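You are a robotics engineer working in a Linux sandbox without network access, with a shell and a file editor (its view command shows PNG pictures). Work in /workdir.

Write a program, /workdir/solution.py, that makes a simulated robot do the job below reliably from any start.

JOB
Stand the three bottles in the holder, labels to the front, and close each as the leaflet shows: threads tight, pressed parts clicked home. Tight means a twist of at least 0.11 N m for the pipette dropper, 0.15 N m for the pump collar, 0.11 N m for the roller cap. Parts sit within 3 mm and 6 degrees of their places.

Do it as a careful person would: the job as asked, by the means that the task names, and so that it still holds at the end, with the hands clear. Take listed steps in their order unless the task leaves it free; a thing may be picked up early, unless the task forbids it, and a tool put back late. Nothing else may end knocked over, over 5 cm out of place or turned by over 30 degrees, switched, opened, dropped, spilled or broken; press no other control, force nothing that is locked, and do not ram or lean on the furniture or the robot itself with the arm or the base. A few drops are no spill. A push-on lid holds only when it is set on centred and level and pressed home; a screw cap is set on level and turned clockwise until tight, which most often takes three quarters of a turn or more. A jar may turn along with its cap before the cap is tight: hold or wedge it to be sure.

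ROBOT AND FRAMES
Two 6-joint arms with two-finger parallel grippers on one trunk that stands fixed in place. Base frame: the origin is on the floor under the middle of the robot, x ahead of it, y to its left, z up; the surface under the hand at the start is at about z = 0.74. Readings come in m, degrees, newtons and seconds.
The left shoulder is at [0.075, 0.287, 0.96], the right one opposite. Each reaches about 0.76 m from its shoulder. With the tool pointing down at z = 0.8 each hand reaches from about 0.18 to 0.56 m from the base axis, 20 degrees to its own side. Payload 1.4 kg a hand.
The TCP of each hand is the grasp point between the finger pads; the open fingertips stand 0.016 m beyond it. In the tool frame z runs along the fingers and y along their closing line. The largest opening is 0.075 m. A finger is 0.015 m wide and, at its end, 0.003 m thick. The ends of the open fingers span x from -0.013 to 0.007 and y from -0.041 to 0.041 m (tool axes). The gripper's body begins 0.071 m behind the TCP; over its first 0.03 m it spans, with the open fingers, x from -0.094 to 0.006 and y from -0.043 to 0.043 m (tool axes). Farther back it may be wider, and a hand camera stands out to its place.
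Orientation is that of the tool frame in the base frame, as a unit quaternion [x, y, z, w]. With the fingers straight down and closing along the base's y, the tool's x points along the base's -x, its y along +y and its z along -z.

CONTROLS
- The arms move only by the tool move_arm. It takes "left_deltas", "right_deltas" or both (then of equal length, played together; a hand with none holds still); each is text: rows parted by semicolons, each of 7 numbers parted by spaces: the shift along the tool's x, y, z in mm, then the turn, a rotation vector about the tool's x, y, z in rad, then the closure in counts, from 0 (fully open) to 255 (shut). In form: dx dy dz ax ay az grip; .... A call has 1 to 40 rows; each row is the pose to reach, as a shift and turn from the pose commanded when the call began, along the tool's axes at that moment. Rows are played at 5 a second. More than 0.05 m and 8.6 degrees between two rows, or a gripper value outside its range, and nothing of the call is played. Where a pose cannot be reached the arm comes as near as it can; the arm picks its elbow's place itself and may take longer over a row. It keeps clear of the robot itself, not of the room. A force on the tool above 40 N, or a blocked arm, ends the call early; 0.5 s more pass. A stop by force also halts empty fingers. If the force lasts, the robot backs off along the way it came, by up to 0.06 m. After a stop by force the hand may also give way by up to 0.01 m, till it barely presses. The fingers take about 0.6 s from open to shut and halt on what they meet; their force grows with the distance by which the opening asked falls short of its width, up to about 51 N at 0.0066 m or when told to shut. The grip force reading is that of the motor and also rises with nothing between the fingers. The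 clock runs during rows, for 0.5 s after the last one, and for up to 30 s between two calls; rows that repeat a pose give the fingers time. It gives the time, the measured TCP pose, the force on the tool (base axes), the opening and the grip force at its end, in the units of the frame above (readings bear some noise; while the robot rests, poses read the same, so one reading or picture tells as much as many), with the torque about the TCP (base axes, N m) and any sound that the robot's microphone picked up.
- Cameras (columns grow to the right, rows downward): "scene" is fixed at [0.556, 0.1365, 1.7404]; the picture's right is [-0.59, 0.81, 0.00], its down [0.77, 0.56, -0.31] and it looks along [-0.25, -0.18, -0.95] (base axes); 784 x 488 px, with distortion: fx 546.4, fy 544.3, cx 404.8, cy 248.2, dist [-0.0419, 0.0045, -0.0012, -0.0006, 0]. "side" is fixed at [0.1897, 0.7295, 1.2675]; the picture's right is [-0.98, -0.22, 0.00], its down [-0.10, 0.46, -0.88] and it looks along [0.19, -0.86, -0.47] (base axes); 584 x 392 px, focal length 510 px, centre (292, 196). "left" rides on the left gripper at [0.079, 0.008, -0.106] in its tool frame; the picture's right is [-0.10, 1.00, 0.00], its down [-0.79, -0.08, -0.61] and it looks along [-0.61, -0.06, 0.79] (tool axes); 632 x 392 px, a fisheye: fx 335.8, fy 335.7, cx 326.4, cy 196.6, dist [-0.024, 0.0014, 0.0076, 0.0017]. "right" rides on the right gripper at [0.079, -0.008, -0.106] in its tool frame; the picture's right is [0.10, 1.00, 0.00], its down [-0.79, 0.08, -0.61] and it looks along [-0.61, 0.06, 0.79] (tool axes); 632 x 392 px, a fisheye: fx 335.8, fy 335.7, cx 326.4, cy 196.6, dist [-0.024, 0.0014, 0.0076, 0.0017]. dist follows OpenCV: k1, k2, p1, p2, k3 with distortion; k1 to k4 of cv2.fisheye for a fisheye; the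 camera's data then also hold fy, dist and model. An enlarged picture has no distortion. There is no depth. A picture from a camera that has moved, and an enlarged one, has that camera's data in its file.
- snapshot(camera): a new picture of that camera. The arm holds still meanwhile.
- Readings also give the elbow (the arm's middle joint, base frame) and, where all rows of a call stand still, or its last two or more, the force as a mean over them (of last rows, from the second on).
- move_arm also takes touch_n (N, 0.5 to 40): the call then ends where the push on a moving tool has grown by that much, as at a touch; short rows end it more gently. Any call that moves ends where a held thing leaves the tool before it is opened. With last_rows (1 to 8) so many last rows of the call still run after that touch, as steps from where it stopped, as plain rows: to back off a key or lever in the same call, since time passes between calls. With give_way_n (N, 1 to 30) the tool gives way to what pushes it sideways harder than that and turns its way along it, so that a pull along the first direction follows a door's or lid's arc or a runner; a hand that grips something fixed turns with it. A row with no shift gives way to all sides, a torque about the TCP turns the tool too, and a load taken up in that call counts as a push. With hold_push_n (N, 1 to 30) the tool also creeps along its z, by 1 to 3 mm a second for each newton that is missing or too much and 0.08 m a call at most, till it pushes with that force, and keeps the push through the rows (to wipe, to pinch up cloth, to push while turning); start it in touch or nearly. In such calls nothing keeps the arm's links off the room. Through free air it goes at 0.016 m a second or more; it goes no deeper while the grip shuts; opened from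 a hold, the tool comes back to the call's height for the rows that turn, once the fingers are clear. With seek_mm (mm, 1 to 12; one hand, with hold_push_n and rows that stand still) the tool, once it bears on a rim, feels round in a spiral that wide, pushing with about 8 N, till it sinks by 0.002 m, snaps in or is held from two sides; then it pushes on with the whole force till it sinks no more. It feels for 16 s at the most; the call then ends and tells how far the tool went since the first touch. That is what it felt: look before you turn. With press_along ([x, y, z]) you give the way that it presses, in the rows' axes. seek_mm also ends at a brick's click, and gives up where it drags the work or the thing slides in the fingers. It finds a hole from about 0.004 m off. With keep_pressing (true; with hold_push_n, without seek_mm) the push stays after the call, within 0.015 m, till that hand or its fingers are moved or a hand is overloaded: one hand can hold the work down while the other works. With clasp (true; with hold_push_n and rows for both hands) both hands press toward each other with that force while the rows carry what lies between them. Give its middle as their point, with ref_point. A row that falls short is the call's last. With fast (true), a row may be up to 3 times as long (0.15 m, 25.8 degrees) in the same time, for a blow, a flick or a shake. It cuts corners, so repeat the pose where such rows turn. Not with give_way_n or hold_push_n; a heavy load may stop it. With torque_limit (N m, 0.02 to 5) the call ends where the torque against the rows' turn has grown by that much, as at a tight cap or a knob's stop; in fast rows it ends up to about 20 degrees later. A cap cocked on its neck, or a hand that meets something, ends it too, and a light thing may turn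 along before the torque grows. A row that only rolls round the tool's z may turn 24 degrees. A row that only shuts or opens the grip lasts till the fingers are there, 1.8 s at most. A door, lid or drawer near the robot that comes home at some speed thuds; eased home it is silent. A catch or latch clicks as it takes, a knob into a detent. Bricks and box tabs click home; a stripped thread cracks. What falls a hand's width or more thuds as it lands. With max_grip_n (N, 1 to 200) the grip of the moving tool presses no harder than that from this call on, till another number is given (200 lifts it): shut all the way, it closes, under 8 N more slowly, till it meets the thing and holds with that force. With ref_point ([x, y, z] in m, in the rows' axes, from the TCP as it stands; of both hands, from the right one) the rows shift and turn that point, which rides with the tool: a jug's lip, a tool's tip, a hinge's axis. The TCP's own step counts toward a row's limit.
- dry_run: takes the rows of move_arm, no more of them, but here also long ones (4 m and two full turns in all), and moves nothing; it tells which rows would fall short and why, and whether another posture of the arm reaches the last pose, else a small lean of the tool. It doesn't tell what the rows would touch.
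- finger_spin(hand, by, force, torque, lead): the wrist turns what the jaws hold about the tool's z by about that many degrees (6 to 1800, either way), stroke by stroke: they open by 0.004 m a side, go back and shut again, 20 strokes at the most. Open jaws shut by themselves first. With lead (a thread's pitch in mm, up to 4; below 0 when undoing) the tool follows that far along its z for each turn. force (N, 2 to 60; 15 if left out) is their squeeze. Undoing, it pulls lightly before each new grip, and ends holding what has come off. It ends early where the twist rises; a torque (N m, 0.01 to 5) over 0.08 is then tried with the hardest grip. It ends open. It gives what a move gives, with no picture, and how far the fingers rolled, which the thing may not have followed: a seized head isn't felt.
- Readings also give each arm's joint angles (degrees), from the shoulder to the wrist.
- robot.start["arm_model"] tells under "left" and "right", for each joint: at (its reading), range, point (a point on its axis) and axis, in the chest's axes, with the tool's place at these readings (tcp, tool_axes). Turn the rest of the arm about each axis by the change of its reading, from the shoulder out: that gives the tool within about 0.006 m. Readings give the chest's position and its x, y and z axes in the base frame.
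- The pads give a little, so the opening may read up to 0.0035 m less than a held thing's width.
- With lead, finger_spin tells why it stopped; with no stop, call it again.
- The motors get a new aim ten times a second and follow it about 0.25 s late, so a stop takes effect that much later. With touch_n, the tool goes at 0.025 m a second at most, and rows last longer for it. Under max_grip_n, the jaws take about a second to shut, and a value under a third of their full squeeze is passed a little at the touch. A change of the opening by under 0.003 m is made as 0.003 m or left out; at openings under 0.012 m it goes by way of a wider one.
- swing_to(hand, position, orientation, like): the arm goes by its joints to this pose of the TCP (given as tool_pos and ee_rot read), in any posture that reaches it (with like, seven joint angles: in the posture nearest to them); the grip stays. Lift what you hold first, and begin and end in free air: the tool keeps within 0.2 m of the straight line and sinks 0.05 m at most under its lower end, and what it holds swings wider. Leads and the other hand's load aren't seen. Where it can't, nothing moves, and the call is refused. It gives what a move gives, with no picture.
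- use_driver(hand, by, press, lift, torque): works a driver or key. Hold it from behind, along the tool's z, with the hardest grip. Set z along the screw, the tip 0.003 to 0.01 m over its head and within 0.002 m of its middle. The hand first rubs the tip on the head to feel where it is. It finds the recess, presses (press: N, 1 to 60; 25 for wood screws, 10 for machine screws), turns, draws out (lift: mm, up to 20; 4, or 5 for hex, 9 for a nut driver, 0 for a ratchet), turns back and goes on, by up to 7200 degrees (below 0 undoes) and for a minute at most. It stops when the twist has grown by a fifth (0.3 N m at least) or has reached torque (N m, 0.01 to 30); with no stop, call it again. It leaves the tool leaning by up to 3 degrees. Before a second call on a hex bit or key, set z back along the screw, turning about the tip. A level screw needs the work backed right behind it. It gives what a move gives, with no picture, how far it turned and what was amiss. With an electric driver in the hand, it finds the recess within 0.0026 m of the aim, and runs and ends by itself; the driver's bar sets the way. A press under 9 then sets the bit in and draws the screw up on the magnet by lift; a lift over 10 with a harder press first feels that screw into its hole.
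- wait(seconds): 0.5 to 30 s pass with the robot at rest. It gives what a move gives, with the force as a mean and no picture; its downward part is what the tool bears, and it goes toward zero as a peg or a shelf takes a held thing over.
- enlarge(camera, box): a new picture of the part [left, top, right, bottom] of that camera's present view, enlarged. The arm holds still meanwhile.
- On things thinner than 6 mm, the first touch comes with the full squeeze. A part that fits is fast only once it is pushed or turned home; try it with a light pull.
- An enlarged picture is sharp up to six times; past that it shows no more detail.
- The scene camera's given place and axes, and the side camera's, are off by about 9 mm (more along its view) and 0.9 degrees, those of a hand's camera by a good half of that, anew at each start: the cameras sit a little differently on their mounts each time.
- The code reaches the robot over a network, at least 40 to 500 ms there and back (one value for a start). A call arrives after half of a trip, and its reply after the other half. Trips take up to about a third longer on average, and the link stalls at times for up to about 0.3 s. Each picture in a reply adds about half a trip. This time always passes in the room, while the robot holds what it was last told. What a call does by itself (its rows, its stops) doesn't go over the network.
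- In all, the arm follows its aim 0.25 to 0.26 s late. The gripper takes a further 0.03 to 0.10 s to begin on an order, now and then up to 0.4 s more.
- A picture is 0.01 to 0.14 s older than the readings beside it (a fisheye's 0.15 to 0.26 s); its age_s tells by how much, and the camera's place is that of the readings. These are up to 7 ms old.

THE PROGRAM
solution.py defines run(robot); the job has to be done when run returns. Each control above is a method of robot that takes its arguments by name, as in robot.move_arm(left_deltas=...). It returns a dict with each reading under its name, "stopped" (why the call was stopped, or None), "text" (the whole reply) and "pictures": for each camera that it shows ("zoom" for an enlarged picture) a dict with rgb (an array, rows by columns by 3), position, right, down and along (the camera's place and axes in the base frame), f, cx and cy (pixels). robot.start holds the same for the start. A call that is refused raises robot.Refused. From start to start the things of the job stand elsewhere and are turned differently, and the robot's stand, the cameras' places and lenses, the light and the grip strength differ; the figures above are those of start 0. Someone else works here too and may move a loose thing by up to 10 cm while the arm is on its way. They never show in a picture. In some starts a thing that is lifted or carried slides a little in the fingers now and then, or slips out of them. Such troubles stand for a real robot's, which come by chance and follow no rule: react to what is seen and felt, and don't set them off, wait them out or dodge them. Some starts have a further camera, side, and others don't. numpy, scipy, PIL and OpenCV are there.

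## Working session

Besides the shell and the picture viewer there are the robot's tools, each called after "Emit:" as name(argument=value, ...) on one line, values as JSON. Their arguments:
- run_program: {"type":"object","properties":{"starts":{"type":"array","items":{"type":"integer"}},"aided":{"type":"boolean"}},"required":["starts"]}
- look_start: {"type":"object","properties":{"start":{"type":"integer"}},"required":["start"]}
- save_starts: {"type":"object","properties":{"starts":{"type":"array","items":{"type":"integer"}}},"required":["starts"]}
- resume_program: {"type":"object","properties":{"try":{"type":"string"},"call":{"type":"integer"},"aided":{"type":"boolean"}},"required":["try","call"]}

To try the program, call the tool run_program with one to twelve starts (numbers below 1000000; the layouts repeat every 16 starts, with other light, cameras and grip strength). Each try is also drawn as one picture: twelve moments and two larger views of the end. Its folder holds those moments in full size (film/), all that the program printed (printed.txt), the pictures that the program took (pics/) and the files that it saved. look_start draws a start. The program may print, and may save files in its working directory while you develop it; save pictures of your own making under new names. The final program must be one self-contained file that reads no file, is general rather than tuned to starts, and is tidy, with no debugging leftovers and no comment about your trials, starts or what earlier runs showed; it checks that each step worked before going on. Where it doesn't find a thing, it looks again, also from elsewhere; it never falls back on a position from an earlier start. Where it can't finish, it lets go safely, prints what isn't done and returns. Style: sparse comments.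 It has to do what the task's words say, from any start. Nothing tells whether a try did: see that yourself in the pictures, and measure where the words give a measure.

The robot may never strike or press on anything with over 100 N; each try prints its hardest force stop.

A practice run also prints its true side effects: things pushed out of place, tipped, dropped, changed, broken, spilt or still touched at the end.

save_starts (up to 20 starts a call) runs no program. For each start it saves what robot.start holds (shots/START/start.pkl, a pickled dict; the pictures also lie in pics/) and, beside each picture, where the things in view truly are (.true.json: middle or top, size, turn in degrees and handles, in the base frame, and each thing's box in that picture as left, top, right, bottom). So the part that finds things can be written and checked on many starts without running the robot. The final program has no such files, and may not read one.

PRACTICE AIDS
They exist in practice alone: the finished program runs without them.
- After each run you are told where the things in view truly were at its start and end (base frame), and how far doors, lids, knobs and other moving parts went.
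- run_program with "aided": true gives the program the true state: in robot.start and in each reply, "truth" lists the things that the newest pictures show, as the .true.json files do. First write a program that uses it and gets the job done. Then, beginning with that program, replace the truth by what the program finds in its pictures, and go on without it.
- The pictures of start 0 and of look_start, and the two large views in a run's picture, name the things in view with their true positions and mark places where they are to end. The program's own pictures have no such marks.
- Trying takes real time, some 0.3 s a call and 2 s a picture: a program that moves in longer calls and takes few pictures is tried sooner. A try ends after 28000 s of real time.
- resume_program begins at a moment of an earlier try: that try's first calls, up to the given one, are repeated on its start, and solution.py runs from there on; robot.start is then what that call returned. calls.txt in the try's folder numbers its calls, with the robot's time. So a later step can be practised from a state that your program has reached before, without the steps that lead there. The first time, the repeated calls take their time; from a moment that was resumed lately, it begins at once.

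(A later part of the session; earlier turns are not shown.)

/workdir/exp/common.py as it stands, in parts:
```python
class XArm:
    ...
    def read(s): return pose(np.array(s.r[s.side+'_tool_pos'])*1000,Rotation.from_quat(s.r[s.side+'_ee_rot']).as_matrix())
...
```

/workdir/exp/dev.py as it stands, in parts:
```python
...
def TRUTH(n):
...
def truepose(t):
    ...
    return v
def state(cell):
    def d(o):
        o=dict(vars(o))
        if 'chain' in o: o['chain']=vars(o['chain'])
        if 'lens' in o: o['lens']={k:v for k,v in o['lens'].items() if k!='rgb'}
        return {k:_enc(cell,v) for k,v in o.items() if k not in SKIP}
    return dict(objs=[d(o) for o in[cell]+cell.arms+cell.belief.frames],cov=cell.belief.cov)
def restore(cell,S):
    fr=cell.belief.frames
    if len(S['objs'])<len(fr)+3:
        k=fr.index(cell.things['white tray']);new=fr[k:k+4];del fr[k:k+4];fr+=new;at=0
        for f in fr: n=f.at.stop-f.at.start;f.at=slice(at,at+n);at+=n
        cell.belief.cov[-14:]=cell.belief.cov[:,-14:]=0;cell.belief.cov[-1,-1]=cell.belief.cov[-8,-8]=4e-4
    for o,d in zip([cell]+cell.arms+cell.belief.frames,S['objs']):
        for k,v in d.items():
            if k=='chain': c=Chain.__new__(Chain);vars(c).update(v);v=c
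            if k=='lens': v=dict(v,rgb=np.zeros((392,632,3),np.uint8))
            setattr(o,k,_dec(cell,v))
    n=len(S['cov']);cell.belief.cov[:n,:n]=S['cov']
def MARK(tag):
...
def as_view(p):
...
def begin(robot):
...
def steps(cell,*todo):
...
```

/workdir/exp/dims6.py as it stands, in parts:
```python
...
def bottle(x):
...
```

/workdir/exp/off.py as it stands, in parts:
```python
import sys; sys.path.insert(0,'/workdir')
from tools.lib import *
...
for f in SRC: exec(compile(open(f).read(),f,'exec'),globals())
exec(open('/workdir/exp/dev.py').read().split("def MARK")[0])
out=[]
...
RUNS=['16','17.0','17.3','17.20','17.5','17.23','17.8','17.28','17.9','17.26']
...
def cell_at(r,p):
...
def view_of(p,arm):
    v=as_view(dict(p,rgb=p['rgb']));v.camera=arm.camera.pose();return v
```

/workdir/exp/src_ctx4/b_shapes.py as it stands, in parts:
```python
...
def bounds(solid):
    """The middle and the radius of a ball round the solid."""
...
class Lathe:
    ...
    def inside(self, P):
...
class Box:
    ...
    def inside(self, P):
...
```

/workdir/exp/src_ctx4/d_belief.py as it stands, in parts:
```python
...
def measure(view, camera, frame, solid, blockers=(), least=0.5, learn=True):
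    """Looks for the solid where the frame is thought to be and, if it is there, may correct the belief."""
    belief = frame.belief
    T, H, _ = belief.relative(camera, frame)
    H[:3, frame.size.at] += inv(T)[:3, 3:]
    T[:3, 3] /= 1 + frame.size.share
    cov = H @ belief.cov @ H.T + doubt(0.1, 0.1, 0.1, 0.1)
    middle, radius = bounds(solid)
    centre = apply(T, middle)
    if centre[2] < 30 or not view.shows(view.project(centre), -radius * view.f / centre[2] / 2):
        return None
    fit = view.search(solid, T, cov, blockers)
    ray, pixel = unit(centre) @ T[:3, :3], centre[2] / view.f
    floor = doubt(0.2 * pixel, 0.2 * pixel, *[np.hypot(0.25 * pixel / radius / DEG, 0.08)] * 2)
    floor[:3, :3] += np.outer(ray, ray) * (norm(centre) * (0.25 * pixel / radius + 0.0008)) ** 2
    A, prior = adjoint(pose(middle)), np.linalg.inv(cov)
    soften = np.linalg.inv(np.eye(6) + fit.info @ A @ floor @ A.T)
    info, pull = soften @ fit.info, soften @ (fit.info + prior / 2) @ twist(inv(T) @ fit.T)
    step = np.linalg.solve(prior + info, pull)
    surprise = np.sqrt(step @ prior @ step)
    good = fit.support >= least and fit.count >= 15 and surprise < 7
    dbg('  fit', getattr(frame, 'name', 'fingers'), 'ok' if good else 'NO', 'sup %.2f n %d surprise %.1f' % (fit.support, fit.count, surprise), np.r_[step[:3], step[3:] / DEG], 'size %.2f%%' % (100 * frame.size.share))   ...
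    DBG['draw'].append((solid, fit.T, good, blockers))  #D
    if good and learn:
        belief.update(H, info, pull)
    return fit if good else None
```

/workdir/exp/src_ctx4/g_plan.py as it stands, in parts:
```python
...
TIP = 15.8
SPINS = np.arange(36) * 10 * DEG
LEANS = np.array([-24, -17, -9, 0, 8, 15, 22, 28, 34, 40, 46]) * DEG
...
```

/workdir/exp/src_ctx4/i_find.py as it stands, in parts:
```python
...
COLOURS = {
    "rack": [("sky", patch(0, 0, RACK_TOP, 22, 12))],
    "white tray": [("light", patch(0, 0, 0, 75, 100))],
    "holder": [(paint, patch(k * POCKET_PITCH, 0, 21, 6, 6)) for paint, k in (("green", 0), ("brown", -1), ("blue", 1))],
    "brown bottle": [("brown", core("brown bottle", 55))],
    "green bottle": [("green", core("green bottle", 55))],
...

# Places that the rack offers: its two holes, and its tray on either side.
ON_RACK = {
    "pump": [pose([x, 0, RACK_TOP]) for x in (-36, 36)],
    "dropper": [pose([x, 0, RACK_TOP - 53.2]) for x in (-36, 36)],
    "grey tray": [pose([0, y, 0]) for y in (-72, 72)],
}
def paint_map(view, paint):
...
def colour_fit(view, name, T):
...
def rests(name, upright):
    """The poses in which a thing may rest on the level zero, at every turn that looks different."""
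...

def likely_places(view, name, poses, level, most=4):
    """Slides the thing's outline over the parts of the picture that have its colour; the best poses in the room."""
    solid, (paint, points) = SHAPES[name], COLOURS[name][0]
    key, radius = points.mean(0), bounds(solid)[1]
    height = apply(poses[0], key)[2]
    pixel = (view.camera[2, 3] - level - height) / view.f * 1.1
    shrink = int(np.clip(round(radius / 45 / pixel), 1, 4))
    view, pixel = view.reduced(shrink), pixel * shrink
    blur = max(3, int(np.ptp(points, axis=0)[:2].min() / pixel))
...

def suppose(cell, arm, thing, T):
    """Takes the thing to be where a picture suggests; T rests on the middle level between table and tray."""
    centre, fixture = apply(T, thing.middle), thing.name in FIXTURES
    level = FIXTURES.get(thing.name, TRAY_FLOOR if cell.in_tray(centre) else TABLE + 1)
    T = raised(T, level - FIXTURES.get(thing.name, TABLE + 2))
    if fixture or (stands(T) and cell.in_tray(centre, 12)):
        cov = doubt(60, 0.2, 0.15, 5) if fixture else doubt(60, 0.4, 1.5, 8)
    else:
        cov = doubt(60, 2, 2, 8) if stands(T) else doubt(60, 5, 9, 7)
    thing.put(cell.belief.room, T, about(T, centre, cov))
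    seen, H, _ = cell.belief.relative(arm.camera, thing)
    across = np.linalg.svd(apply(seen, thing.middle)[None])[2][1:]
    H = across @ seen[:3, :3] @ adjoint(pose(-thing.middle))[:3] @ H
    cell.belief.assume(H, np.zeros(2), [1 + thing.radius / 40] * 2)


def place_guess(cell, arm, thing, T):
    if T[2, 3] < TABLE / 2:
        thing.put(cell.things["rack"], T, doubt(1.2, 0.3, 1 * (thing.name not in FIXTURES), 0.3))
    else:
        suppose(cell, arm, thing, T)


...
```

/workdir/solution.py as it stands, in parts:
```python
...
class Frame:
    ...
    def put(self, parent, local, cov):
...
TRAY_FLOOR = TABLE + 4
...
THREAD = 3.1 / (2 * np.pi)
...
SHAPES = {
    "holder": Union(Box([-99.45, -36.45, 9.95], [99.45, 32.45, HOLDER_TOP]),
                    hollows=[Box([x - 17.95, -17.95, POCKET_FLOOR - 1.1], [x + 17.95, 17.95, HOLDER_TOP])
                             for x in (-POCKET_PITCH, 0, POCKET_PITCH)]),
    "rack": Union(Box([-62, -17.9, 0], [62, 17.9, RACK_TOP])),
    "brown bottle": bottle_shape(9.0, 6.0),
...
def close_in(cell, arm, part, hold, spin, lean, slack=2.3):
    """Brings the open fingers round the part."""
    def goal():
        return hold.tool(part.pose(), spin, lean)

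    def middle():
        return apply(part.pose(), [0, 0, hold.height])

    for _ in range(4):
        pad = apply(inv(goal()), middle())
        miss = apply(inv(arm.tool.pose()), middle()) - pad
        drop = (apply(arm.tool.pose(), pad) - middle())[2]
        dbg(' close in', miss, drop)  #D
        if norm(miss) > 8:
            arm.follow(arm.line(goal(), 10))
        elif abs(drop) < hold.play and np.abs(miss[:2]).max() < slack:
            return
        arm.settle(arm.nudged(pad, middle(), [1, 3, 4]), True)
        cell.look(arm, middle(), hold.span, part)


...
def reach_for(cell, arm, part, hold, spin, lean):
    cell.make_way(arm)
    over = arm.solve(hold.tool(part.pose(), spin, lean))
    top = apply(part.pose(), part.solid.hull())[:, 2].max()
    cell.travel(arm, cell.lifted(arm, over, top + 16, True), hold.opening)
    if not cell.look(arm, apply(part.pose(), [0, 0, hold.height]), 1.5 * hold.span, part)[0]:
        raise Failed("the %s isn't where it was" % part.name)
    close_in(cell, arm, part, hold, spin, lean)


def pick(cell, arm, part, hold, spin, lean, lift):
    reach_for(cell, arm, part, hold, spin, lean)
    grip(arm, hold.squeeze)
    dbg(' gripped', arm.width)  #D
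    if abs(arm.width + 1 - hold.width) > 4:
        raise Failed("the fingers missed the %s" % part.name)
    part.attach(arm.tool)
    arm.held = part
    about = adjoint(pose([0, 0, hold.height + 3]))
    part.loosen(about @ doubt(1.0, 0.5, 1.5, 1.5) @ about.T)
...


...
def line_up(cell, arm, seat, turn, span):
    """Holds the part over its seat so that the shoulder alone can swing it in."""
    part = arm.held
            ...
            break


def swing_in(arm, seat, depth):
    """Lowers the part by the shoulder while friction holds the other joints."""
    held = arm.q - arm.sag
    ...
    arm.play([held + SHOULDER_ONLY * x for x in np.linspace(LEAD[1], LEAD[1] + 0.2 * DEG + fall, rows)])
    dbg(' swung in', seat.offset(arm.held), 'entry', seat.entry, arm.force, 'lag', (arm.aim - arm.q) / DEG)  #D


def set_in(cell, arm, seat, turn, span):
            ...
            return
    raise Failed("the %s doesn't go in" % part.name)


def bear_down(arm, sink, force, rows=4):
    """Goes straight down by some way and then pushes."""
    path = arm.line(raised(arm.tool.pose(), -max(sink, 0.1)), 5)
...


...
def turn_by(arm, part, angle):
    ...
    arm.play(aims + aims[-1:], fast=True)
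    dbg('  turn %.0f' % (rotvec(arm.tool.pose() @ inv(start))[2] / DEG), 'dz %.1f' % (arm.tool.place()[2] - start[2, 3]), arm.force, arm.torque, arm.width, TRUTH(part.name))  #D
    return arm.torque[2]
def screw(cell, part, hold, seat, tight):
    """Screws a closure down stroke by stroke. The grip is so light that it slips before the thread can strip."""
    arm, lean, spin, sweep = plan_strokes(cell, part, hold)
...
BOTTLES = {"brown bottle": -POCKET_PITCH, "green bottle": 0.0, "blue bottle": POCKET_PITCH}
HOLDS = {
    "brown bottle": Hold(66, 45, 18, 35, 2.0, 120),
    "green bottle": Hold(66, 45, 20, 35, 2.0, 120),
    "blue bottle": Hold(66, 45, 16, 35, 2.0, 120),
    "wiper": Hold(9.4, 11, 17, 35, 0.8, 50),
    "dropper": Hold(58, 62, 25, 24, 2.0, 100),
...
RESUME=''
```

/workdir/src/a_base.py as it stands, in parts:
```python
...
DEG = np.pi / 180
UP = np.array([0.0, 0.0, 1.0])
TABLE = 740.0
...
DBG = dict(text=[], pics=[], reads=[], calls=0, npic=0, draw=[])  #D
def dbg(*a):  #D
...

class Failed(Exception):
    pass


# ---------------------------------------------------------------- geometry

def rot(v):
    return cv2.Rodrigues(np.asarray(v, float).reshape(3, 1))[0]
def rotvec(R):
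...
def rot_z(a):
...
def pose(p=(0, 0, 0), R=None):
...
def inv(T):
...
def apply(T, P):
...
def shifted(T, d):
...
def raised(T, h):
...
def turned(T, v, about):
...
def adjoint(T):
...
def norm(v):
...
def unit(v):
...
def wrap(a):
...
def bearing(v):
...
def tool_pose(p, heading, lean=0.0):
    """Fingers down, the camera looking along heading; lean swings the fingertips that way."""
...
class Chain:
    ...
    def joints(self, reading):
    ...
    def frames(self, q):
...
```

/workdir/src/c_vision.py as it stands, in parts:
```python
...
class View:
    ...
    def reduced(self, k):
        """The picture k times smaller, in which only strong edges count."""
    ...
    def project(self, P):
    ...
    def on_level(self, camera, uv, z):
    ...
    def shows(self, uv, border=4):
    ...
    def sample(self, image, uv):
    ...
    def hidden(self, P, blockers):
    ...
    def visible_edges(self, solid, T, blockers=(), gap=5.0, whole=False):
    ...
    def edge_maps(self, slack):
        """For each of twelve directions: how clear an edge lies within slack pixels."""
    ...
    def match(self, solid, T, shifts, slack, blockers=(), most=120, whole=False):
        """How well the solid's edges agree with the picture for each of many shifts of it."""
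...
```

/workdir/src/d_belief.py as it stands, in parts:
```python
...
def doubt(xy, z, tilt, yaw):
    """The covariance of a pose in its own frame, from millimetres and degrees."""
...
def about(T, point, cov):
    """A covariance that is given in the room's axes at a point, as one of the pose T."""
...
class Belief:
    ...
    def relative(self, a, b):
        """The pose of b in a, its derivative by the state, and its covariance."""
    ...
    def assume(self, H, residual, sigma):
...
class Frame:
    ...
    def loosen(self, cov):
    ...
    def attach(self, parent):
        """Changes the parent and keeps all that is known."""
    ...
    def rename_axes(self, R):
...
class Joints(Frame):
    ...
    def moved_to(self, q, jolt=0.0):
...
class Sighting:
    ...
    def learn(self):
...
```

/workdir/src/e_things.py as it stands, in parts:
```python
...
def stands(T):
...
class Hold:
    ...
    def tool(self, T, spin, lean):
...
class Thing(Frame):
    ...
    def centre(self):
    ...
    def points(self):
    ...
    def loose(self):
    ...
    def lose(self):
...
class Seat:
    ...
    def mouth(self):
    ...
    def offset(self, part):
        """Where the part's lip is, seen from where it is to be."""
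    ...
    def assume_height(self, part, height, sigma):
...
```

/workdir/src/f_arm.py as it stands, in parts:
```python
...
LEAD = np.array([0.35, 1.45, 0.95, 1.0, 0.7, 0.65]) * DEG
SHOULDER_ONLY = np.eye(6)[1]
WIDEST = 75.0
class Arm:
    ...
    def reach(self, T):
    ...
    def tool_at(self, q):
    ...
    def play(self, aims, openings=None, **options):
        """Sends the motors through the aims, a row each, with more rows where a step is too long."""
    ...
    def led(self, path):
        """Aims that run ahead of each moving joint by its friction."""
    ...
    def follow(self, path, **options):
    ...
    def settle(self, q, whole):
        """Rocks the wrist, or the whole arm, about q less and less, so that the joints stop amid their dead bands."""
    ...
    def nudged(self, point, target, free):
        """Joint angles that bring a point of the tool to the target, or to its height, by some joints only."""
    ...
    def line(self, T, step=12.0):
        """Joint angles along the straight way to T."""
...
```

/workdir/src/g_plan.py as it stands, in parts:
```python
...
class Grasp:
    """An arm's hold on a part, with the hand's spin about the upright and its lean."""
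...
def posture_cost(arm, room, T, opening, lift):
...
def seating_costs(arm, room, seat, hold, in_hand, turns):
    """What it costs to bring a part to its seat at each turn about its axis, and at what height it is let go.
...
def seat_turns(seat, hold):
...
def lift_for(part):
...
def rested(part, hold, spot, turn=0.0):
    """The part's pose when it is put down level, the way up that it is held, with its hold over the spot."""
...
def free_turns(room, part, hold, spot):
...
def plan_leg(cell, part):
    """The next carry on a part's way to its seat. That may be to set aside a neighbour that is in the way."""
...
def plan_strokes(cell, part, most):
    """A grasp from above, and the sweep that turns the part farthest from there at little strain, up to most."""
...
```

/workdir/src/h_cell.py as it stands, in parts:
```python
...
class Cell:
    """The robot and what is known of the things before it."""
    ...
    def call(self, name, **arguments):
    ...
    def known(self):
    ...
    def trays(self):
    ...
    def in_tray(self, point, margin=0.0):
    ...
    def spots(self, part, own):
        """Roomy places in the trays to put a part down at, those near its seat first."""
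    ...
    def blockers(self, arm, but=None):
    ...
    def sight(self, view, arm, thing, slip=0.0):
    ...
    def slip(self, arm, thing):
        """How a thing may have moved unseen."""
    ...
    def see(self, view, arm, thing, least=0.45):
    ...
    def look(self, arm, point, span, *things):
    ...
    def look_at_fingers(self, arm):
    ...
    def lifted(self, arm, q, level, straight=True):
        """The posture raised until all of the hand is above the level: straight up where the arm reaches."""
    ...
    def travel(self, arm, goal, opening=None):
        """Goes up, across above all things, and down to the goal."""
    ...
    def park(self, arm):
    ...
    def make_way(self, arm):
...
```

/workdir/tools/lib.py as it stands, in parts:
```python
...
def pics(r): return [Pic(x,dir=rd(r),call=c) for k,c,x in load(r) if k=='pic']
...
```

```bash
cd /workdir && python3 - <<'E'
import sys; sys.path.insert(0,'/workdir')
from tools.ed import *
sub('src/i_find.py','''}


# Places that the rack offers''','''}
PLAIN = ("collar", "button", "ball", "wiper", "pump", "cover", "cap", "white tray", "grey tray")
TRAY_LOADS = {"white tray": (*BOTTLES, "cap", "cover"),
              "grey tray": ("rack", "dropper", "pump", "collar", "button", "ball", "wiper")}
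# Places that the rack offers''')
cut('src/i_find.py','def likely_places','def suppose','''def likely_places(view, camera, name, poses, level, most=4):
    """Slides the thing's outline over the parts of the picture that have its colour; the best poses in the room."""
    solid, (paint, points) = SHAPES[name], COLOURS[name][0]
    key, radius, hull = points.mean(0), bounds(solid)[1], solid.hull()
    height = apply(poses[0], key)[2]
    pixel = (camera[2, 3] - level - height) / view.f * 1.1
    shrink = int(np.clip(round(radius / 45 / pixel), 1, 4))
    view, pixel = view.reduced(shrink), pixel * shrink
    blur = max(3, int(np.ptp(points, axis=0)[:2].min() / pixel))
    fits = cv2.blur(paint_map(view, paint), (blur, blur)) > 0.35
    fits &= cv2.blur(view.edge_maps(1).max(0), (int(2 * radius / pixel),) * 2) > 0.2
    uv = np.argwhere(fits[::2, ::2])[:, ::-1] * 2
    places = view.on_level(camera, uv, level + height)
    near = np.linalg.norm(places - camera[:3, 3], axis=1) < 620
    tiles = (uv[near] // (110 if shrink < 3 else 55)) @ [1, 100]
    back, found = inv(camera), []
    for tile in np.unique(tiles):
        here = places[near][tiles == tile]
        for rest in poses:
            T = shifted(rest, here.mean(0) - apply(rest, key))
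            score = view.match(solid, back @ T, (here - here.mean(0)) @ back[:3, :3].T, 1, most=60, whole=True)
            T = shifted(T, here[score.argmax()] - here.mean(0))
            found.append((score.max() * colour_fit(view, name, back @ T), T))
    best = []
    for score, T in sorted(found, key=lambda pair: -pair[0]):
        apart = [np.abs(apply(T, hull) - apply(B, hull)).max() for B in best]
        if score > 0.2 and len(best) < most and min(apart, default=np.inf) > 4 + radius / 4:
            best.append(T)
    return best


''')
cut('src/i_find.py','def place_guess',None,'''def place_guess(cell, arm, thing, parent, T):
    if parent is None:
        suppose(cell, arm, thing, T)
    elif parent.name == "rack":
        thing.put(parent, T, doubt(1.2, 0.3, 1 * (thing.name not in FIXTURES), 0.3))
    else:
        thing.put(parent, T, doubt(0.7, 2.5, 1.5, 2))


def overlaps(cell, thing):
    P = apply(thing.pose(), thing.skin * [0.7, 0.7, 1])
    others = [t for t in cell.known() if t is not thing and t is not thing.parent]
    return any(t.solid.inside(apply(inv(t.pose()), P)).mean() > 0.15 for t in others if thing.parent is cell.belief.room)


def guess_score(cell, arm, view, thing, parent, T):
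    """How well the picture bears a guess out: all round the outline, and over enough of it. 0.56 is enough."""
    place_guess(cell, arm, thing, parent, T)
    sighting = None if overlaps(cell, thing) else cell.sight(view, arm, thing)
    if not sighting or not sighting.support:
        return 0.0
    fit, plain = sighting.fit, thing.name in PLAIN
    whole = len(view.visible_edges(thing.solid, fit.T, [(parent.solid, fit.T @ inv(T))] if parent else (), 4.0, True)[0])
    score = min(fit.support, fit.weakest + (0.2 if plain else 0.3)) * min(1.0, fit.count / max(whole, 1) / 0.65)
    return score + 0.1 * (not plain)


def guesses_for(cell, arm, view, thing, upright):
    name, camera, guesses = thing.name, arm.camera.pose(), []
    rack, seat = cell.things["rack"], cell.seats.get(name)
    if upright and name in ON_RACK:
        guesses += [(rack, T) for T in ON_RACK[name] if rack.known]
    else:
        level = FIXTURES.get(name, TABLE + 2)
        guesses += [(None, T) for T in likely_places(view, camera, name, rests(name, upright), level)]
    if upright and thing.last_seen is not None and seat and seat.base.known:
        if colour_fit(view, name, inv(camera) @ seat.pose(seat.rest)) > 0.4:
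            guesses.append((seat.base, seat.local @ pose([0, 0, seat.rest / 2])))
    return guesses


def search(cell, arm, view, things, upright, least):
    """Looks for things in a wide picture. A part counts as found once a close picture bears it out."""
    guesses = [(guess_score(cell, arm, view, thing, *guess), thing.centre(), thing, *guess)
               for thing in things if not thing.known for guess in guesses_for(cell, arm, view, thing, upright)]
    guesses = sorted((g for g in guesses if g[0] > least - 0.15), key=lambda g: -g[0])
    if guesses: dbg(' guesses', upright, [(g[2].name, round(g[0], 2), np.round(g[1][:2]).tolist()) for g in guesses])  #D
    while guesses:
        _, centre, thing, *_ = guesses[0]
        rivals = [g[2:] for g in guesses if norm(g[1] - centre) < 14]
        close = view if thing.name in FIXTURES else arm.picture(centre, 1.15 * thing.span)
        scores = [guess_score(cell, arm, close, *rival) for rival in rivals]
        dbg(' rivals', [(g[0].name, round(s, 2)) for g, s in zip(rivals, scores)])  #D
        if max(scores) > least:
            thing, *guess = rivals[int(np.argmax(scores))]
            place_guess(cell, arm, thing, *guess)
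            cell.sight(close, arm, thing).learn()
            thing.known = True
            if thing.name in BOTTLES:
                thing.faces = {0, 1, 2, 3}
                read_label(cell, arm, close, thing)
            dbg(' FOUND', thing.name, thing.centre(), thing.pose()[:3, 2], TRUTH(thing.name))  #D
        guesses = [g for g in guesses if norm(g[1] - centre) >= 14 and not g[2].known]


def read_label(cell, arm, view, bottle):
    """Rules out the bottle's faces that show no print; once the label is placed, turns the bottle's axes to it."""
    area = np.array([[x, -17.6, z] for x in np.linspace(-10, 10, 21) for z in np.linspace(36, 52, 17)])
    seen, prints = inv(arm.camera.pose()) @ bottle.pose(), {}
    for face in sorted(bottle.faces):
        T = seen @ pose(R=rot_z(face * np.pi / 2))
        P = apply(T, area)
        shown = view.shows(view.project(P)) & ~view.hidden(P, cell.blockers(arm, bottle))
        pixels = T[:3, 1] @ unit(P.mean(0)) * view.f / norm(P.mean(0))
        if pixels > 0.6 and shown.mean() > 0.7:
            slope = view.sample(view.slope, view.project(P[shown])).mean() - 1.2 * view.grain
            prints[face] = slope * np.sqrt(pixels) / np.linalg.norm(view.sample(view.soft, view.project(P[shown])).mean(0))
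    dbg('  label', bottle.name, prints)  #D
    bottle.faces -= {face for face, amount in prints.items() if amount < 0.02}
    if prints and max(prints.values()) > 0.04:
        bottle.faces = {max(prints, key=prints.get)}
    if len(bottle.faces) == 1:
        bottle.rename_axes(rot_z(bottle.faces.pop() * np.pi / 2))
        bottle.faces = {0}
    bottle.faces = bottle.faces or {0, 1, 2, 3}


def lookout(cell, arm, target, turn=0.0, distance=380.0, slant=14 * DEG):
    """Takes the camera to a distance from the target, with the target slanted from the fingers' line."""
    options = []
    for lean in LEANS[3:8]:
        T = tool_pose([0, 0, 0], bearing(target - arm.chain.base) + turn, lean)
        T = shifted(T, target - apply(T, arm.mount[:3, 3] + distance * np.array([-np.sin(slant), 0, np.cos(slant)])))
        options.append((posture_cost(arm, cell.room(), T, arm.opening, 0) + (lean / (15 * DEG)) ** 2, T))
    cost, T = min(options, key=lambda option: option[0])
    if cost < 20:
        cell.make_way(arm)
        cell.travel(arm, arm.reach(T), WIDEST)
        cell.look_at_fingers(arm)
    return cost < 20


def in_plain_view(cell, arm, view, thing):
    P = apply(inv(arm.camera.pose()), thing.points()[::7])
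    return (view.shows(view.project(P), 12) & ~view.hidden(P, cell.blockers(arm, thing))).mean() > 0.85


def look_over(cell, arm, place, turn, wanted, least=0.56):
    """Checks what is known about a place, and looks for the wanted things there."""
    dbg('LOOK', arm.side, place, turn, [t.name for t in wanted if not t.known])  #D
    if not lookout(cell, arm, place, turn):
        return
    view = arm.picture(place, 380)
    for thing in cell.known():
        if thing.name in FIXTURES:
            cell.see(view, arm, thing)
        elif thing.loose() and in_plain_view(cell, arm, view, thing) and not cell.see(view, arm, thing, 0.4):
            if not cell.look(arm, thing.centre(), 1.3 * thing.span, thing)[0]:
                thing.lose()
    wanted = [t for t in cell.things.values() if not t.known and (t in wanted or t.last_seen is not None)]
    parts = [t for t in wanted if t.name not in FIXTURES]
    for thing in wanted:
        if thing.name in FIXTURES:
            search(cell, arm, view, [thing], True, least)
    search(cell, arm, view, [t for t in parts if t.name == "dropper"], False, least)
    search(cell, arm, view, parts, True, least)
    if sum(not t.known for t in parts) <= 3:
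        search(cell, arm, view, [t for t in parts if t.name != "dropper"], False, least)


def table_places(near):
    places = [np.array([x, y, TABLE]) for x in (460, 300, 600) for y in range(-500, 501, 250)]
    return sorted(places, key=lambda place: norm(place - near))


def look_at_place(cell, place, turn, wanted, least=0.56):
    look_over(cell, cell.arms[int(place[1] < -20)], place, turn, wanted, least)


def survey(cell):
    """Each arm looks at the holder and then at the tray on its side."""
    for arm in cell.arms:
        cell.park(arm)
        cell.look_at_fingers(arm)
    for arm, (name, load) in zip(cell.arms, TRAY_LOADS.items()):
        tray, parts = cell.things[name], [cell.things[part] for part in load]
        middle = cell.holder.place() if cell.holder.known else np.array([480, -40, TABLE])
        look_over(cell, arm, middle, 0, [cell.holder])
        place = middle + [-20, np.sign(arm.chain.base[1]) * 260, 0]
        for turn in (0, 0, 0.8, -0.8):
            look_over(cell, arm, place, turn, [tray, *parts])
            seen = [thing.place()[:2] for thing in parts if thing.known]
            if len(seen) == len(parts) and tray.known:
                break
            if tray.known or seen:
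                place = np.r_[tray.place()[:2] if tray.known else np.mean(seen, 0), TABLE]


def find(cell, thing):
    """Looks for a thing where it was last seen, from several sides, and then all over the table, less strictly."""
    homes = [t.place() for t in cell.trays() if thing.name in TRAY_LOADS[t.name]]
    near = thing.last_seen if thing.last_seen is not None else (homes + [np.array([460, 0, TABLE])])[0]
    views = [(near, turn, 0.56) for turn in (0, 0.9, -0.9)] + [(place, 0, 0.56) for place in table_places(near)[:5]]
    views += [(near, turn, 0.48) for turn in (0.45, -0.45)] + [(place, 0.4, 0.5) for place in table_places(near)]
    for place, turn, least in views:
        if thing.known:
            return
        look_at_place(cell, place, turn, [thing], least)
    if not thing.known:
        raise Lost("the %s is nowhere to be seen" % thing.name)


def find_label(cell, bottle):
    for turn in (0, 1.2, -1.2, 0.6, -0.6, 1.9, -1.9):
        for arm in cell.arms[::1 if bottle.place()[1] > -20 else -1]:
            if len(bottle.faces) > 1 and lookout(cell, arm, bottle.centre(), turn, 240, 32 * DEG):
                view = arm.picture(bottle.centre(), 1.2 * bottle.span)
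                if not cell.see(view, arm, bottle, 0.4):
                    bottle.lose()
                    raise Failed("the %s isn't where it was" % bottle.name)
                read_label(cell, arm, view, bottle)
                break
    if len(bottle.faces) > 1:
        raise Failed("the label of the %s can't be made out" % bottle.name)
''')
sub('src/a_base.py','''class Failed(Exception):
    pass
''','''class Failed(Exception):
    """A step didn't work."""


class Lost(Failed):
    """A thing wasn't found anywhere."""
''')
E
cat > src/j_hands.py <<'E'
# ---------------------------------------------------------------- handling

def check(cell, arm, part, span=1.0, *others):
    """Looks at a part that has to be there."""
    if not cell.look(arm, part.centre(), span * part.span, *others, part)[-1]:
        if part is not arm.held:
            part.lose()
        raise Failed("the %s isn't where it should be" % part.name)


def close_in(cell, grasp, slack=2.3):
    """Brings the open fingers round the part."""
    arm, part, hold = grasp.arm, grasp.part, grasp.hold
    for attempt in range(5):
        pad = apply(inv(grasp.tool()), grasp.pad())
        miss = apply(inv(arm.tool.pose()), grasp.pad()) - pad
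        drop = (apply(arm.tool.pose(), pad) - grasp.pad())[2]
        dbg(' close in', miss, drop)  #D
        if norm(miss) > 8:
            arm.follow(arm.line(grasp.tool(), 10))
        elif max(abs(drop) / hold.play, np.abs(miss[:2]).max() / slack) < 1 + 0.2 * attempt:
            return
        arm.settle(arm.nudged(pad, grasp.pad(), [1, 3, 4]), True)
        check(cell, arm, part)
    raise Failed("the fingers don't get round the %s" % part.name)


def grip(grasp):
    arm, hold = grasp.arm, grasp.hold
    arm.play([arm.q - arm.sag] * 3, [0] * 3, max_grip_n=hold.squeeze)
    dbg(' gripped', arm.width)  #D
    if abs(arm.width + 1 - hold.width) > 3.5:
        raise Failed("the fingers missed the %s" % grasp.part.name)


def let_go(arm, opening):
    arm.play([arm.q - arm.sag] * 3, [arm.opening, opening, opening])


def reach_for(cell, grasp):
    arm, part = grasp.arm, grasp.part
    cell.make_way(arm)
    for _ in range(3):
        before = part.centre()
        cell.travel(arm, cell.lifted(arm, arm.reach(grasp.tool()), part.top() + 16), grasp.hold.opening)
        check(cell, arm, part, 1.5)
        if norm(apply(inv(arm.tool.pose()) @ grasp.tool(), [0, 0, TIP])[1:2]) < 9 or norm(part.centre() - before) < 3:
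            break
    close_in(cell, grasp)


def take_hold(cell, grasp):
    arm, part, height = grasp.arm, grasp.part, grasp.hold.height + 3 * (not grasp.hold.side)
    reach_for(cell, grasp)
    grip(grasp)
    part.attach(arm.tool)
    arm.grasp = grasp
    part.loosen(about(np.eye(4), [0, 0, height], doubt(1.0, 0.5, 1.5 + 2 * grasp.hold.side, 1.5)))
    _, H, _ = cell.belief.relative(arm.tool, part)
    across = (part.local[:3, :3] @ adjoint(pose([0, 0, -height]))[:3] @ H)[1:2]
    cell.belief.assume(across, -apply(part.local, [0, 0, height])[1:2], [0.3])


def pick(cell, grasp):
    arm, part, lift = grasp.arm, grasp.part, lift_for(grasp.part)
    take_hold(cell, grasp)
    arm.follow(arm.line(raised(arm.tool.pose(), lift), 10))
    check(cell, arm, part)


def carry_to(cell, arm, T):
    """Takes the held part to a pose; it may slide on the way."""
    part = arm.held
    cell.travel(arm, arm.reach(T @ inv(part.local)))
    part.loosen(cell.slip(arm, part) / 60)
    check(cell, arm, part)


def line_up(cell, arm, seat, turn):
    """Holds the part over its seat so that the shoulder alone can swing it in."""
    part, side = arm.held, arm.grasp.hold.side
    gap = max(11, seat.clear - seat.entry + 6)
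    meeting = arm.reach(seat.pose(seat.entry, turn) @ inv(part.local))
    hover = meeting - SHOULDER_ONLY * gap / norm((part.place() - arm.chain.base)[:2])
    arm.follow(arm.line(arm.tool_at(hover), 8))
    for attempt in range(6):
        low = seat.offset(part)[2] < seat.entry + gap - 6
        if attempt or low:
            q = arm.nudged(apply(part.local, [0, 0, seat.lip]), seat.mouth(), [1, 2, 3, 4] if side else [1, 3, 4])
            q[1] = q[1] + hover[1] - meeting[1] if low or side else arm.q[1]
            arm.settle(q, bool(low or side))
        if not look_at_mouth(cell, arm, seat):
            raise Failed("the %s can't be seen over its seat" % part.name)
        lip = apply(part.local, [0, 0, seat.lip])
        miss = apply(arm.tool_at(arm.nudged(lip, seat.mouth(), [1])), lip) - seat.mouth()
        dbg(' line up', miss, 'gap', seat.offset(part)[2] - seat.entry, 'tilt', rotvec(inv(seat.pose(0, turn)) @ part.pose()) / DEG, TRUTH(part.name), TRUTH(seat.base.name))  #D
        if norm(miss) < seat.play * (1 + 0.2 * attempt):
            break


def look_at_mouth(cell, arm, seat):
    part = arm.held
    return cell.look(arm, (seat.mouth() + part.centre()) / 2, 1.3 * part.span, seat.base, part)[-1]


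def swing_in(arm, seat, depth):
    """Lowers the part by the shoulder while friction holds the other joints."""
    held = arm.q - arm.sag
    lip = apply(arm.held.local, [0, 0, seat.lip])
    fall = arm.nudged(lip, seat.mouth() - depth * UP, [1])[1] - arm.q[1]
    rows = 4 + int(abs(fall) / (0.8 * DEG))
    arm.play([held + SHOULDER_ONLY * x for x in np.linspace(LEAD[1], LEAD[1] + 0.2 * DEG + fall, rows)])
    dbg(' swung in', seat.offset(arm.held), 'entry', seat.entry, arm.force, 'lag', (arm.aim - arm.q) / DEG)  #D


def choose_turn(cell, arm, seat):
    turns = seat_turns(seat, arm.grasp.hold)
    costs, rises = seating_costs(arm, cell.room(arm.held), seat, arm.grasp.hold, arm.held.local, turns)
    if not np.isfinite(costs.min()):
        raise Failed("the %s can't go to its seat the way it is held" % arm.held.name)
    if seat.offset(arm.held)[2] < 150 and norm(seat.offset(arm.held)[:2]) < 30:
        costs += np.abs(wrap(turns - bearing((inv(seat.pose()) @ arm.held.pose())[:3, 0])))
    dbg(' turn', turns[costs.argmin()] / DEG, 'cost', costs.min(), 'rise', rises[costs.argmin()])  #D
    return turns[costs.argmin()], rises[costs.argmin()]


def set_in(cell, arm, seat):
    """Gets the held part into its seat. Where it lands on the rim, that tells how far off it is."""
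    part = arm.held
    carry_to(cell, arm, seat.pose(seat.clear + 22, choose_turn(cell, arm, seat)[0]))
    if not cell.look(arm, seat.mouth(), 170, cell.holder, *[seat.base] * (seat.base is not cell.holder))[-1]:
        raise Failed("the %s isn't where it was" % seat.base.name)
    MARK('over ' + part.name)  #D
    cell.clicked = False
    for _ in range(5):
        turn, rise = choose_turn(cell, arm, seat)
        line_up(cell, arm, seat, turn)
        swing_in(arm, seat, min(7, seat.entry - rise + 1))
        look_at_mouth(cell, arm, seat)
        dbg(' seen', seat.offset(part), TRUTH(part.name), TRUTH(seat.base.name))  #D
        if seat.offset(part)[2] < seat.entry - 2.8:
            return sink(arm, seat, turn, max(rise, seat.rest))
        seat.assume_height(part, seat.entry - 0.3, 0.5)
        dbg(' resting', seat.offset(part), 'size %.2f%%' % (100 * part.size.share))  #D
    raise Failed("the %s doesn't go in" % part.name)


def sink(arm, seat, turn, rise):
    """Lowers the part along the seat's axis, a stretch at a time, until it is near a height."""
    part = arm.held
    while seat.offset(part)[2] > rise + 7:
        before = seat.offset(part)[2]
        goal = max(rise + 3, before - 20)
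        arm.follow(arm.line(seat.pose(goal, turn) @ inv(part.local), 5))
        dbg(' sink', seat.offset(part), arm.force)  #D
        if seat.offset(part)[2] > (before + goal) / 2 + 1:
            raise Failed("the %s sticks on its way in" % part.name)
    bear_down(arm, seat.offset(part)[2] - rise, 3.5 * (rise <= seat.rest), 2)
    dbg(' down', seat.offset(part), arm.force, TRUTH(part.name), TRUTH(seat.base.name))  #D


def bear_down(arm, way, force, rows):
    """Goes straight down by some way and then pushes."""
    path = arm.line(raised(arm.tool.pose(), -max(way, 0.1)), 5)
    goal = path[-1]
    aims = arm.led(path) if way > 4 or not force else []
    arm.play(aims + [goal - arm.sag + arm.load(goal, [0, 0, -force])] * rows)
    return goal


def press(cell, arm, seat):
    """Pushes the held part harder and harder until there is a click."""
    goal = bear_down(arm, seat.offset(arm.held)[2], 8, 2)
    for force in range(12, 43, 5):
        if cell.clicked:
            break
        arm.play([goal - arm.sag + arm.load(goal, [0, 0, -force])] * 2)
        dbg(' press', force, arm.force, arm.tool.place() - arm.tool_at(goal)[:3, 3], cell.clicked)  #D
    arm.play([(arm.aim + goal) / 2, goal - arm.sag])
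    arm.held.fastened = cell.clicked


def release(cell, arm, parent):
    grasp, part = arm.grasp, arm.held
    part.attach(parent)
    arm.grasp = None
    let_go(arm, grasp.hold.opening)
    return part


def withdraw(cell, arm, part):
    arm.follow(arm.steps(arm.q, cell.lifted(arm, arm.q, part.top() + 10), 10))
    if in_sight(arm, part):
        check(cell, arm, part, 1.3, *[part.parent] * isinstance(part.parent, Thing))
    dbg(' left', part.name, part.local[:3, 3], rotvec(part.local) / DEG, TRUTH(part.name))  #D


def in_sight(arm, part):
    x, y, z = apply(inv(arm.camera.pose()), part.centre())
    return abs(y) < 0.62 * z and abs(x) < 1.2 * z


def leave_in(cell, arm, seat):
    side = arm.grasp.hold.side
    part = release(cell, arm, seat.base)
    if side:
        part.put(seat.base, seat.local @ pose([0, 0, seat.rest], rot_z(bearing(part.local[:3, 0]))), doubt(0.7, 2.5, 1.5, 2))
    part.loosen(doubt(0.5, 1.0, 1.0, 1.0))
    withdraw(cell, arm, part)
    if part.name in BOTTLES and abs(seat.offset(part)[2]) < 3:
        seat.assume_height(part, 0, 0.1)


def put_down(cell, arm, T):
    """Puts the held part down at a pose on a tray or the table."""
    part = arm.held
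    carry_to(cell, arm, raised(T, 25))
    T = raised(T, (TRAY_FLOOR if cell.in_tray(T[:3, 3]) else TABLE) - apply(T, part.hull)[:, 2].min())
    arm.follow(arm.line(raised(T, 6) @ inv(part.local), 8))
    bear_down(arm, part.place()[2] - T[2, 3] + 1, 3, 3)
    release(cell, arm, cell.belief.room)
    part.loosen(cell.slip(arm, part) / 4)
    withdraw(cell, arm, part)


def turn_by(arm, part, angle):
    """Turns the gripped closure clockwise along its thread with a light push, and reads the twist that this takes."""
    start, axis = arm.tool.pose(), part.place()
    angles = np.linspace(0, angle, int(abs(angle) / (13 * DEG)) + 2)[1:]
    path = [arm.reach(raised(turned(start, -a * UP, axis), -a * THREAD)) for a in angles]
    aims = [aim + arm.load(q, [0, 0, -3]) for aim, q in zip(arm.led(path), path)]
    arm.play(aims + aims[-1:], fast=True)
    dbg('  turn %.0f' % (rotvec(arm.tool.pose() @ inv(start))[2] / DEG), 'dz %.1f' % (arm.tool.place()[2] - start[2, 3]), arm.force, arm.torque, arm.width, TRUTH(part.name))  #D
    return arm.torque[2]


def screw(cell, part, seat):
    """Screws a closure down stroke by stroke. The grip is so light that it slips before the thread can strip."""
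    grasp, sweep = plan_strokes(cell, part, np.pi)
    arm, tight = grasp.arm, SCREWED[part.name]
    reach_for(cell, grasp)
    free, bias = np.inf, np.zeros(6)
    for _ in range(int(7 * np.pi / sweep)):
        grip(grasp)
        pieces = 1 if seat.offset(part)[2] > 1.3 + sweep * THREAD else int(sweep / (55 * DEG)) + 1
        for piece in range(pieces):
            torque = turn_by(arm, part, sweep / pieces)
            free, done = min(free, torque), sweep * (piece + 1) / pieces
            if torque - free > 0.09:
                break
        for _ in range(5):
            if 0.09 < torque - free < tight:
                torque = turn_by(arm, part, 4 * DEG)
        let_go(arm, grasp.hold.opening)
        part.local = raised(part.local, -min(done * THREAD, max(0, seat.offset(part)[2])))
        part.loosen(doubt(0.3, 0.7, 0.7, 0))
        if torque - free >= tight:
            part.fastened = True
            break
        path = [arm.reach(grasp.tool(-a)) for a in np.linspace(done, 0, int(done / (20 * DEG)) + 2)[1:]]
        arm.play([aim + bias for aim in arm.led(path + path[-1:])], fast=True)
        bias -= 0.7 * (arm.q - path[-1])
        check(cell, arm, part, 1.3, part.parent)
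        dbg(' height', seat.offset(part), TRUTH(part.name))  #D
        close_in(cell, grasp, 4.0)
    withdraw(cell, arm, part)
E
cat > src/k_job.py <<'E'
# ---------------------------------------------------------------- the job

def advance(cell, part):
    """Does the next step that the part needs; true once it is home."""
    seat = cell.seats[part.name]
    for thing in (cell.holder, seat.base, part):
        find(cell, thing)
    if len(part.faces) > 1 and stands(part.pose()):
        find_label(cell, part)
    if not seat.has(part):
        grasp, spot = plan_leg(cell, part)
        pick(cell, grasp)
        MARK('held ' + grasp.part.name)  #D
        if spot is not None:
            put_down(cell, grasp.arm, spot)
            return False
        set_in(cell, grasp.arm, seat)
        if part.name in PRESSED and not grasp.hold.side:
            press(cell, grasp.arm, seat)
        leave_in(cell, grasp.arm, seat)
    elif part.name in SCREWED:
        screw(cell, part, seat)
    else:
        grasp, _ = plan_strokes(cell, part, 0)
        cell.clicked = False
        take_hold(cell, grasp)
        if part.name in PRESSED:
            press(cell, grasp.arm, seat)
        else:
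            bear_down(grasp.arm, seat.offset(part)[2], 6, 3)
        leave_in(cell, grasp.arm, seat)
    return is_home(cell, part)


def is_home(cell, part):
    seat = cell.seats[part.name]
    needs_fastening = part.name in PRESSED or part.name in SCREWED
    return part.known and seat.has(part) and seat.offset(part)[2] < 2.5 and (part.fastened or not needs_fastening)


def recover(cell):
    """After a step that failed: puts down what a hand still holds, opens it and draws it up."""
    cell.call("wait", seconds=0.5)
    for arm in cell.arms:
        part = arm.held
        if part and abs(arm.width + 1 - arm.grasp.hold.width) < 5:
            seat = cell.seats[part.name]
            if norm(seat.offset(part)[:2]) < 4 and seat.offset(part)[2] < seat.entry - 2.8:
                leave_in(cell, arm, seat)
            else:
                put_down(cell, arm, safe_spot(cell, arm))
        elif part:
            arm.grasp = None
            part.lose()
        if arm.opening < arm.width + 1:
            let_go(arm, min(WIDEST, max(arm.width + 13, 30)))
        arm.follow(arm.steps(arm.q, cell.lifted(arm, arm.q, TABLE + 140), 12))


def safe_spot(cell, arm):
    part, hold = arm.held, arm.grasp.hold
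    room, options = cell.room(part), []
    for spot in cell.spots(part, False) + [np.r_[part.centre()[:2] - [90, 0], TABLE]]:
        for turn in SPINS[free_turns(room, part, hold, spot)][::2]:
            T = rested(part, hold, spot, turn)
            options.append((posture_cost(arm, room, T @ inv(part.local), hold.opening, 25), T))
    if not options:
        raise Failed("there is no room to put the %s down" % part.name)
    return min(options, key=lambda option: option[0])[1]


def mount(cell, part):
    failures = 0
    for _ in range(16):
        try:
            if advance(cell, part):
                return True
        except Lost as trouble:
            print(trouble)
            return False
        except Failed as trouble:
            dbg('TROUBLE', trouble)  #D
            failures += 1
            for _ in range(3):
                with suppress(Failed):
                    recover(cell)
                    break
            if failures > 6:
                print(trouble)
                break
    return False


def run(robot):
    cell = Cell(robot)
    survey(cell)
    for name in (*BOTTLES, *CLOSURES):
        mount(cell, cell.things[name])
    for arm in cell.arms:
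        cell.park(arm)
E
cat > exp/m3.py <<'E'
def run(robot):
    c=begin(robot);DBG['keep']=KEEP
    todo=[('survey',lambda:survey(c))]*(not RESUME)
    todo+=[(n,lambda n=n:dbg('MOUNTED',n,mount(c,c.things[n]))) for n in (*BOTTLES,*CLOSURES) if (ONLY is None or n in ONLY) and not is_home(c,c.things[n])]
    steps(c,*todo,('park',lambda:[c.park(a) for a in c.arms]))
KEEP=True
ONLY=None
E
python3 - <<'E'
import sys; sys.path.insert(0,'/workdir')
from tools.ed import *
cut('exp/dev.py',"SKIP=(","def state(","""SKIP=('belief','cell','robot','solid','skin','hull','at','things','arms','frames','seats','holder')
def _enc(cell,v):
    if isinstance(v,(Frame,Size)): return('@f',cell.belief.frames.index(v))
    if isinstance(v,Arm): return('@a',cell.arms.index(v))
    if isinstance(v,Grasp): return('#g',cell.arms.index(v.arm),v.part.name,HOLDS[v.part.name].index(v.hold),v.spin,v.lean)
    return v
def _dec(cell,v):
    if isinstance(v,tuple) and len(v)==2 and isinstance(v[0],str) and v[0][0]=='@': return (cell.belief.frames if v[0]=='@f' else cell.arms)[v[1]]
    if isinstance(v,tuple) and len(v)==6 and v[0]=='#g': return Grasp(cell.arms[v[1]],cell.things[v[2]],HOLDS[v[2]][v[3]],v[4],v[5])
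    return v
""")
sub('exp/dev.py',"            setattr(o,k,_dec(cell,v))","            if k!='held': setattr(o,k,_dec(cell,v))")
sub('exp/off.py',"    v=as_view(dict(p,rgb=p['rgb']));v.camera=arm.camera.pose();return v","    return as_view(dict(p,rgb=p['rgb']))")
E
cat > exp/fchk.py <<'E'
exec(open('/workdir/exp/off.py').read())
def lookout(*a): return True
for r in (sys.argv[2:] or RUNS):
    P={p['n']:p for p in pics(r)};c=cell_at(r,P[3]);print('=====',r);t0=time.time();npic=0
    for t in c.things.values(): t.known=False
    for n,a,zs,want in((3,0,(),['holder']),(4,0,(5,6,7),['white tray',*TRAY_LOADS['white tray']]),(8,1,(),['holder']),(9,1,range(10,16),['grey tray',*TRAY_LOADS['grey tray']])):
        arm=c.arms[a];arm.joints.moved_to(cell_at(r,P[n]).arms[a].q,1);DBG['truth']=P[n]['truth'];v=view_of(P[n],arm);out.clear()
        def picture(point,span):
            global npic
            if span==380: return v
            npic+=1;Z=[]
            for z in zs:
                w=view_of(P[z],arm);uv=w.project(apply(inv(arm.camera.pose()),point))
                if w.shows(uv,(span-30)/2.4*w.f/400): Z.append((norm(uv-w.centre),z))
            if not Z: out.append('  (no zoom)');return v
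            return view_of(P[min(Z)[1]],arm)
        arm.picture=picture
        look_over(c,arm,np.zeros(3),0,[c.things[w] for w in want])
        for l in out:
            if sys.argv[1]=='v' and 'fit' not in l or ('rivals' in l or 'label' in l) and sys.argv[1]=='r' or 'label' in l and sys.argv[1]=='l': print(n,l[:200])
    print('missing',[t.name for t in c.things.values() if not t.known],'%.0fs'%(time.time()-t0),npic,'zooms; err',' '.join('%s %.0f'%(t.name[:4],norm((t.centre()-apply(truepose(DBG['truth'][t.name]),t.middle))[:2])) for t in c.things.values() if t.known and t.name in DBG['truth']),'yaw',[(round(wrap(bearing(c.things[b].pose()[:3,0])-DBG['truth'][b]['yaw']*DEG)/DEG),len(c.things[b].faces)) for b in BOTTLES])
E
OMP_NUM_THREADS=1 python3 exp/fchk.py r 16 17.0 2>&1 | tail -60
```

```text
===== 16
3  rivals [('holder', 0.83)]
4  rivals [('white tray', 0.75)]
4  rivals [('brown bottle', 0.7), ('brown bottle', 0.72), ('brown bottle', 0.39)]
4   label brown bottle {2: np.float64(0.08774181101026574)}
4  rivals [('green bottle', 0.66), ('green bottle', 0.76), ('green bottle', 0.46)]
4   label green bottle {2: np.float64(0.0686677777022312), 3: np.float64(-0.0013607514222820406)}
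4  rivals [('blue bottle', 0.68), ('blue bottle', 0.64)]
4   label blue bottle {2: np.float64(0.04270235911560188)}
4  rivals [('cap', 0.57)]
4  rivals [('cover', 0.61)]
9  rivals [('rack', 1.02)]
9  rivals [('grey tray', 0.74)]
9  rivals [('collar', 0.64), ('button', 0.42)]
9  rivals [('button', 0.73)]
9  rivals [('ball', 0.7)]
9  rivals [('pump', 0.25)]
missing ['wiper', 'dropper', 'pump'] 38s 9 zooms; err hold 11 rack 22 brow 12 gree 10 blue 15 coll 23 butt 20 cove 11 ball 22 cap 7 yaw [(-1, 1), (-1, 1), (-2, 1)]
===== 17.0
3  rivals [('holder', 0.91)]
4  rivals [('white tray', 0.6)]
4  rivals [('blue bottle', 0.85), ('blue bottle', 0.85), ('blue bottle', 0.52)]
4   label blue bottle {3: np.float64(0.04154021569236196)}
4  rivals [('green bottle', 0.75), ('green bottle', 0.74), ('green bottle', 0.43)]
4   label green bottle {}
4  rivals [('cap', 0.79)]
4  rivals [('brown bottle', 0.79), ('brown bottle', 0.75)]
4   label brown bottle {2: np.float64(-0.0008629904477428097), 3: np.float64(0.0739077000342589)}
4  rivals [('cover', 0.44)]
9  rivals [('rack', 1.05), ('rack', 1.05)]
9  rivals [('grey tray', 0.85)]
9  rivals [('dropper', 0.89)]
9  rivals [('collar', 0.75), ('button', 0.41)]
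9  rivals [('wiper', 0.84)]
9  rivals [('ball', 0.85)]
9  rivals [('pump', 0.66)]
9  rivals [('button', 0.45)]
missing ['button', 'cover'] 42s 11 zooms; err hold 11 rack 12 brow 14 gree 20 blue 21 wipe 15 drop 14 pump 12 coll 12 ball 13 cap 16 yaw [(-2, 1), (88, 4), (-3, 1)]
```

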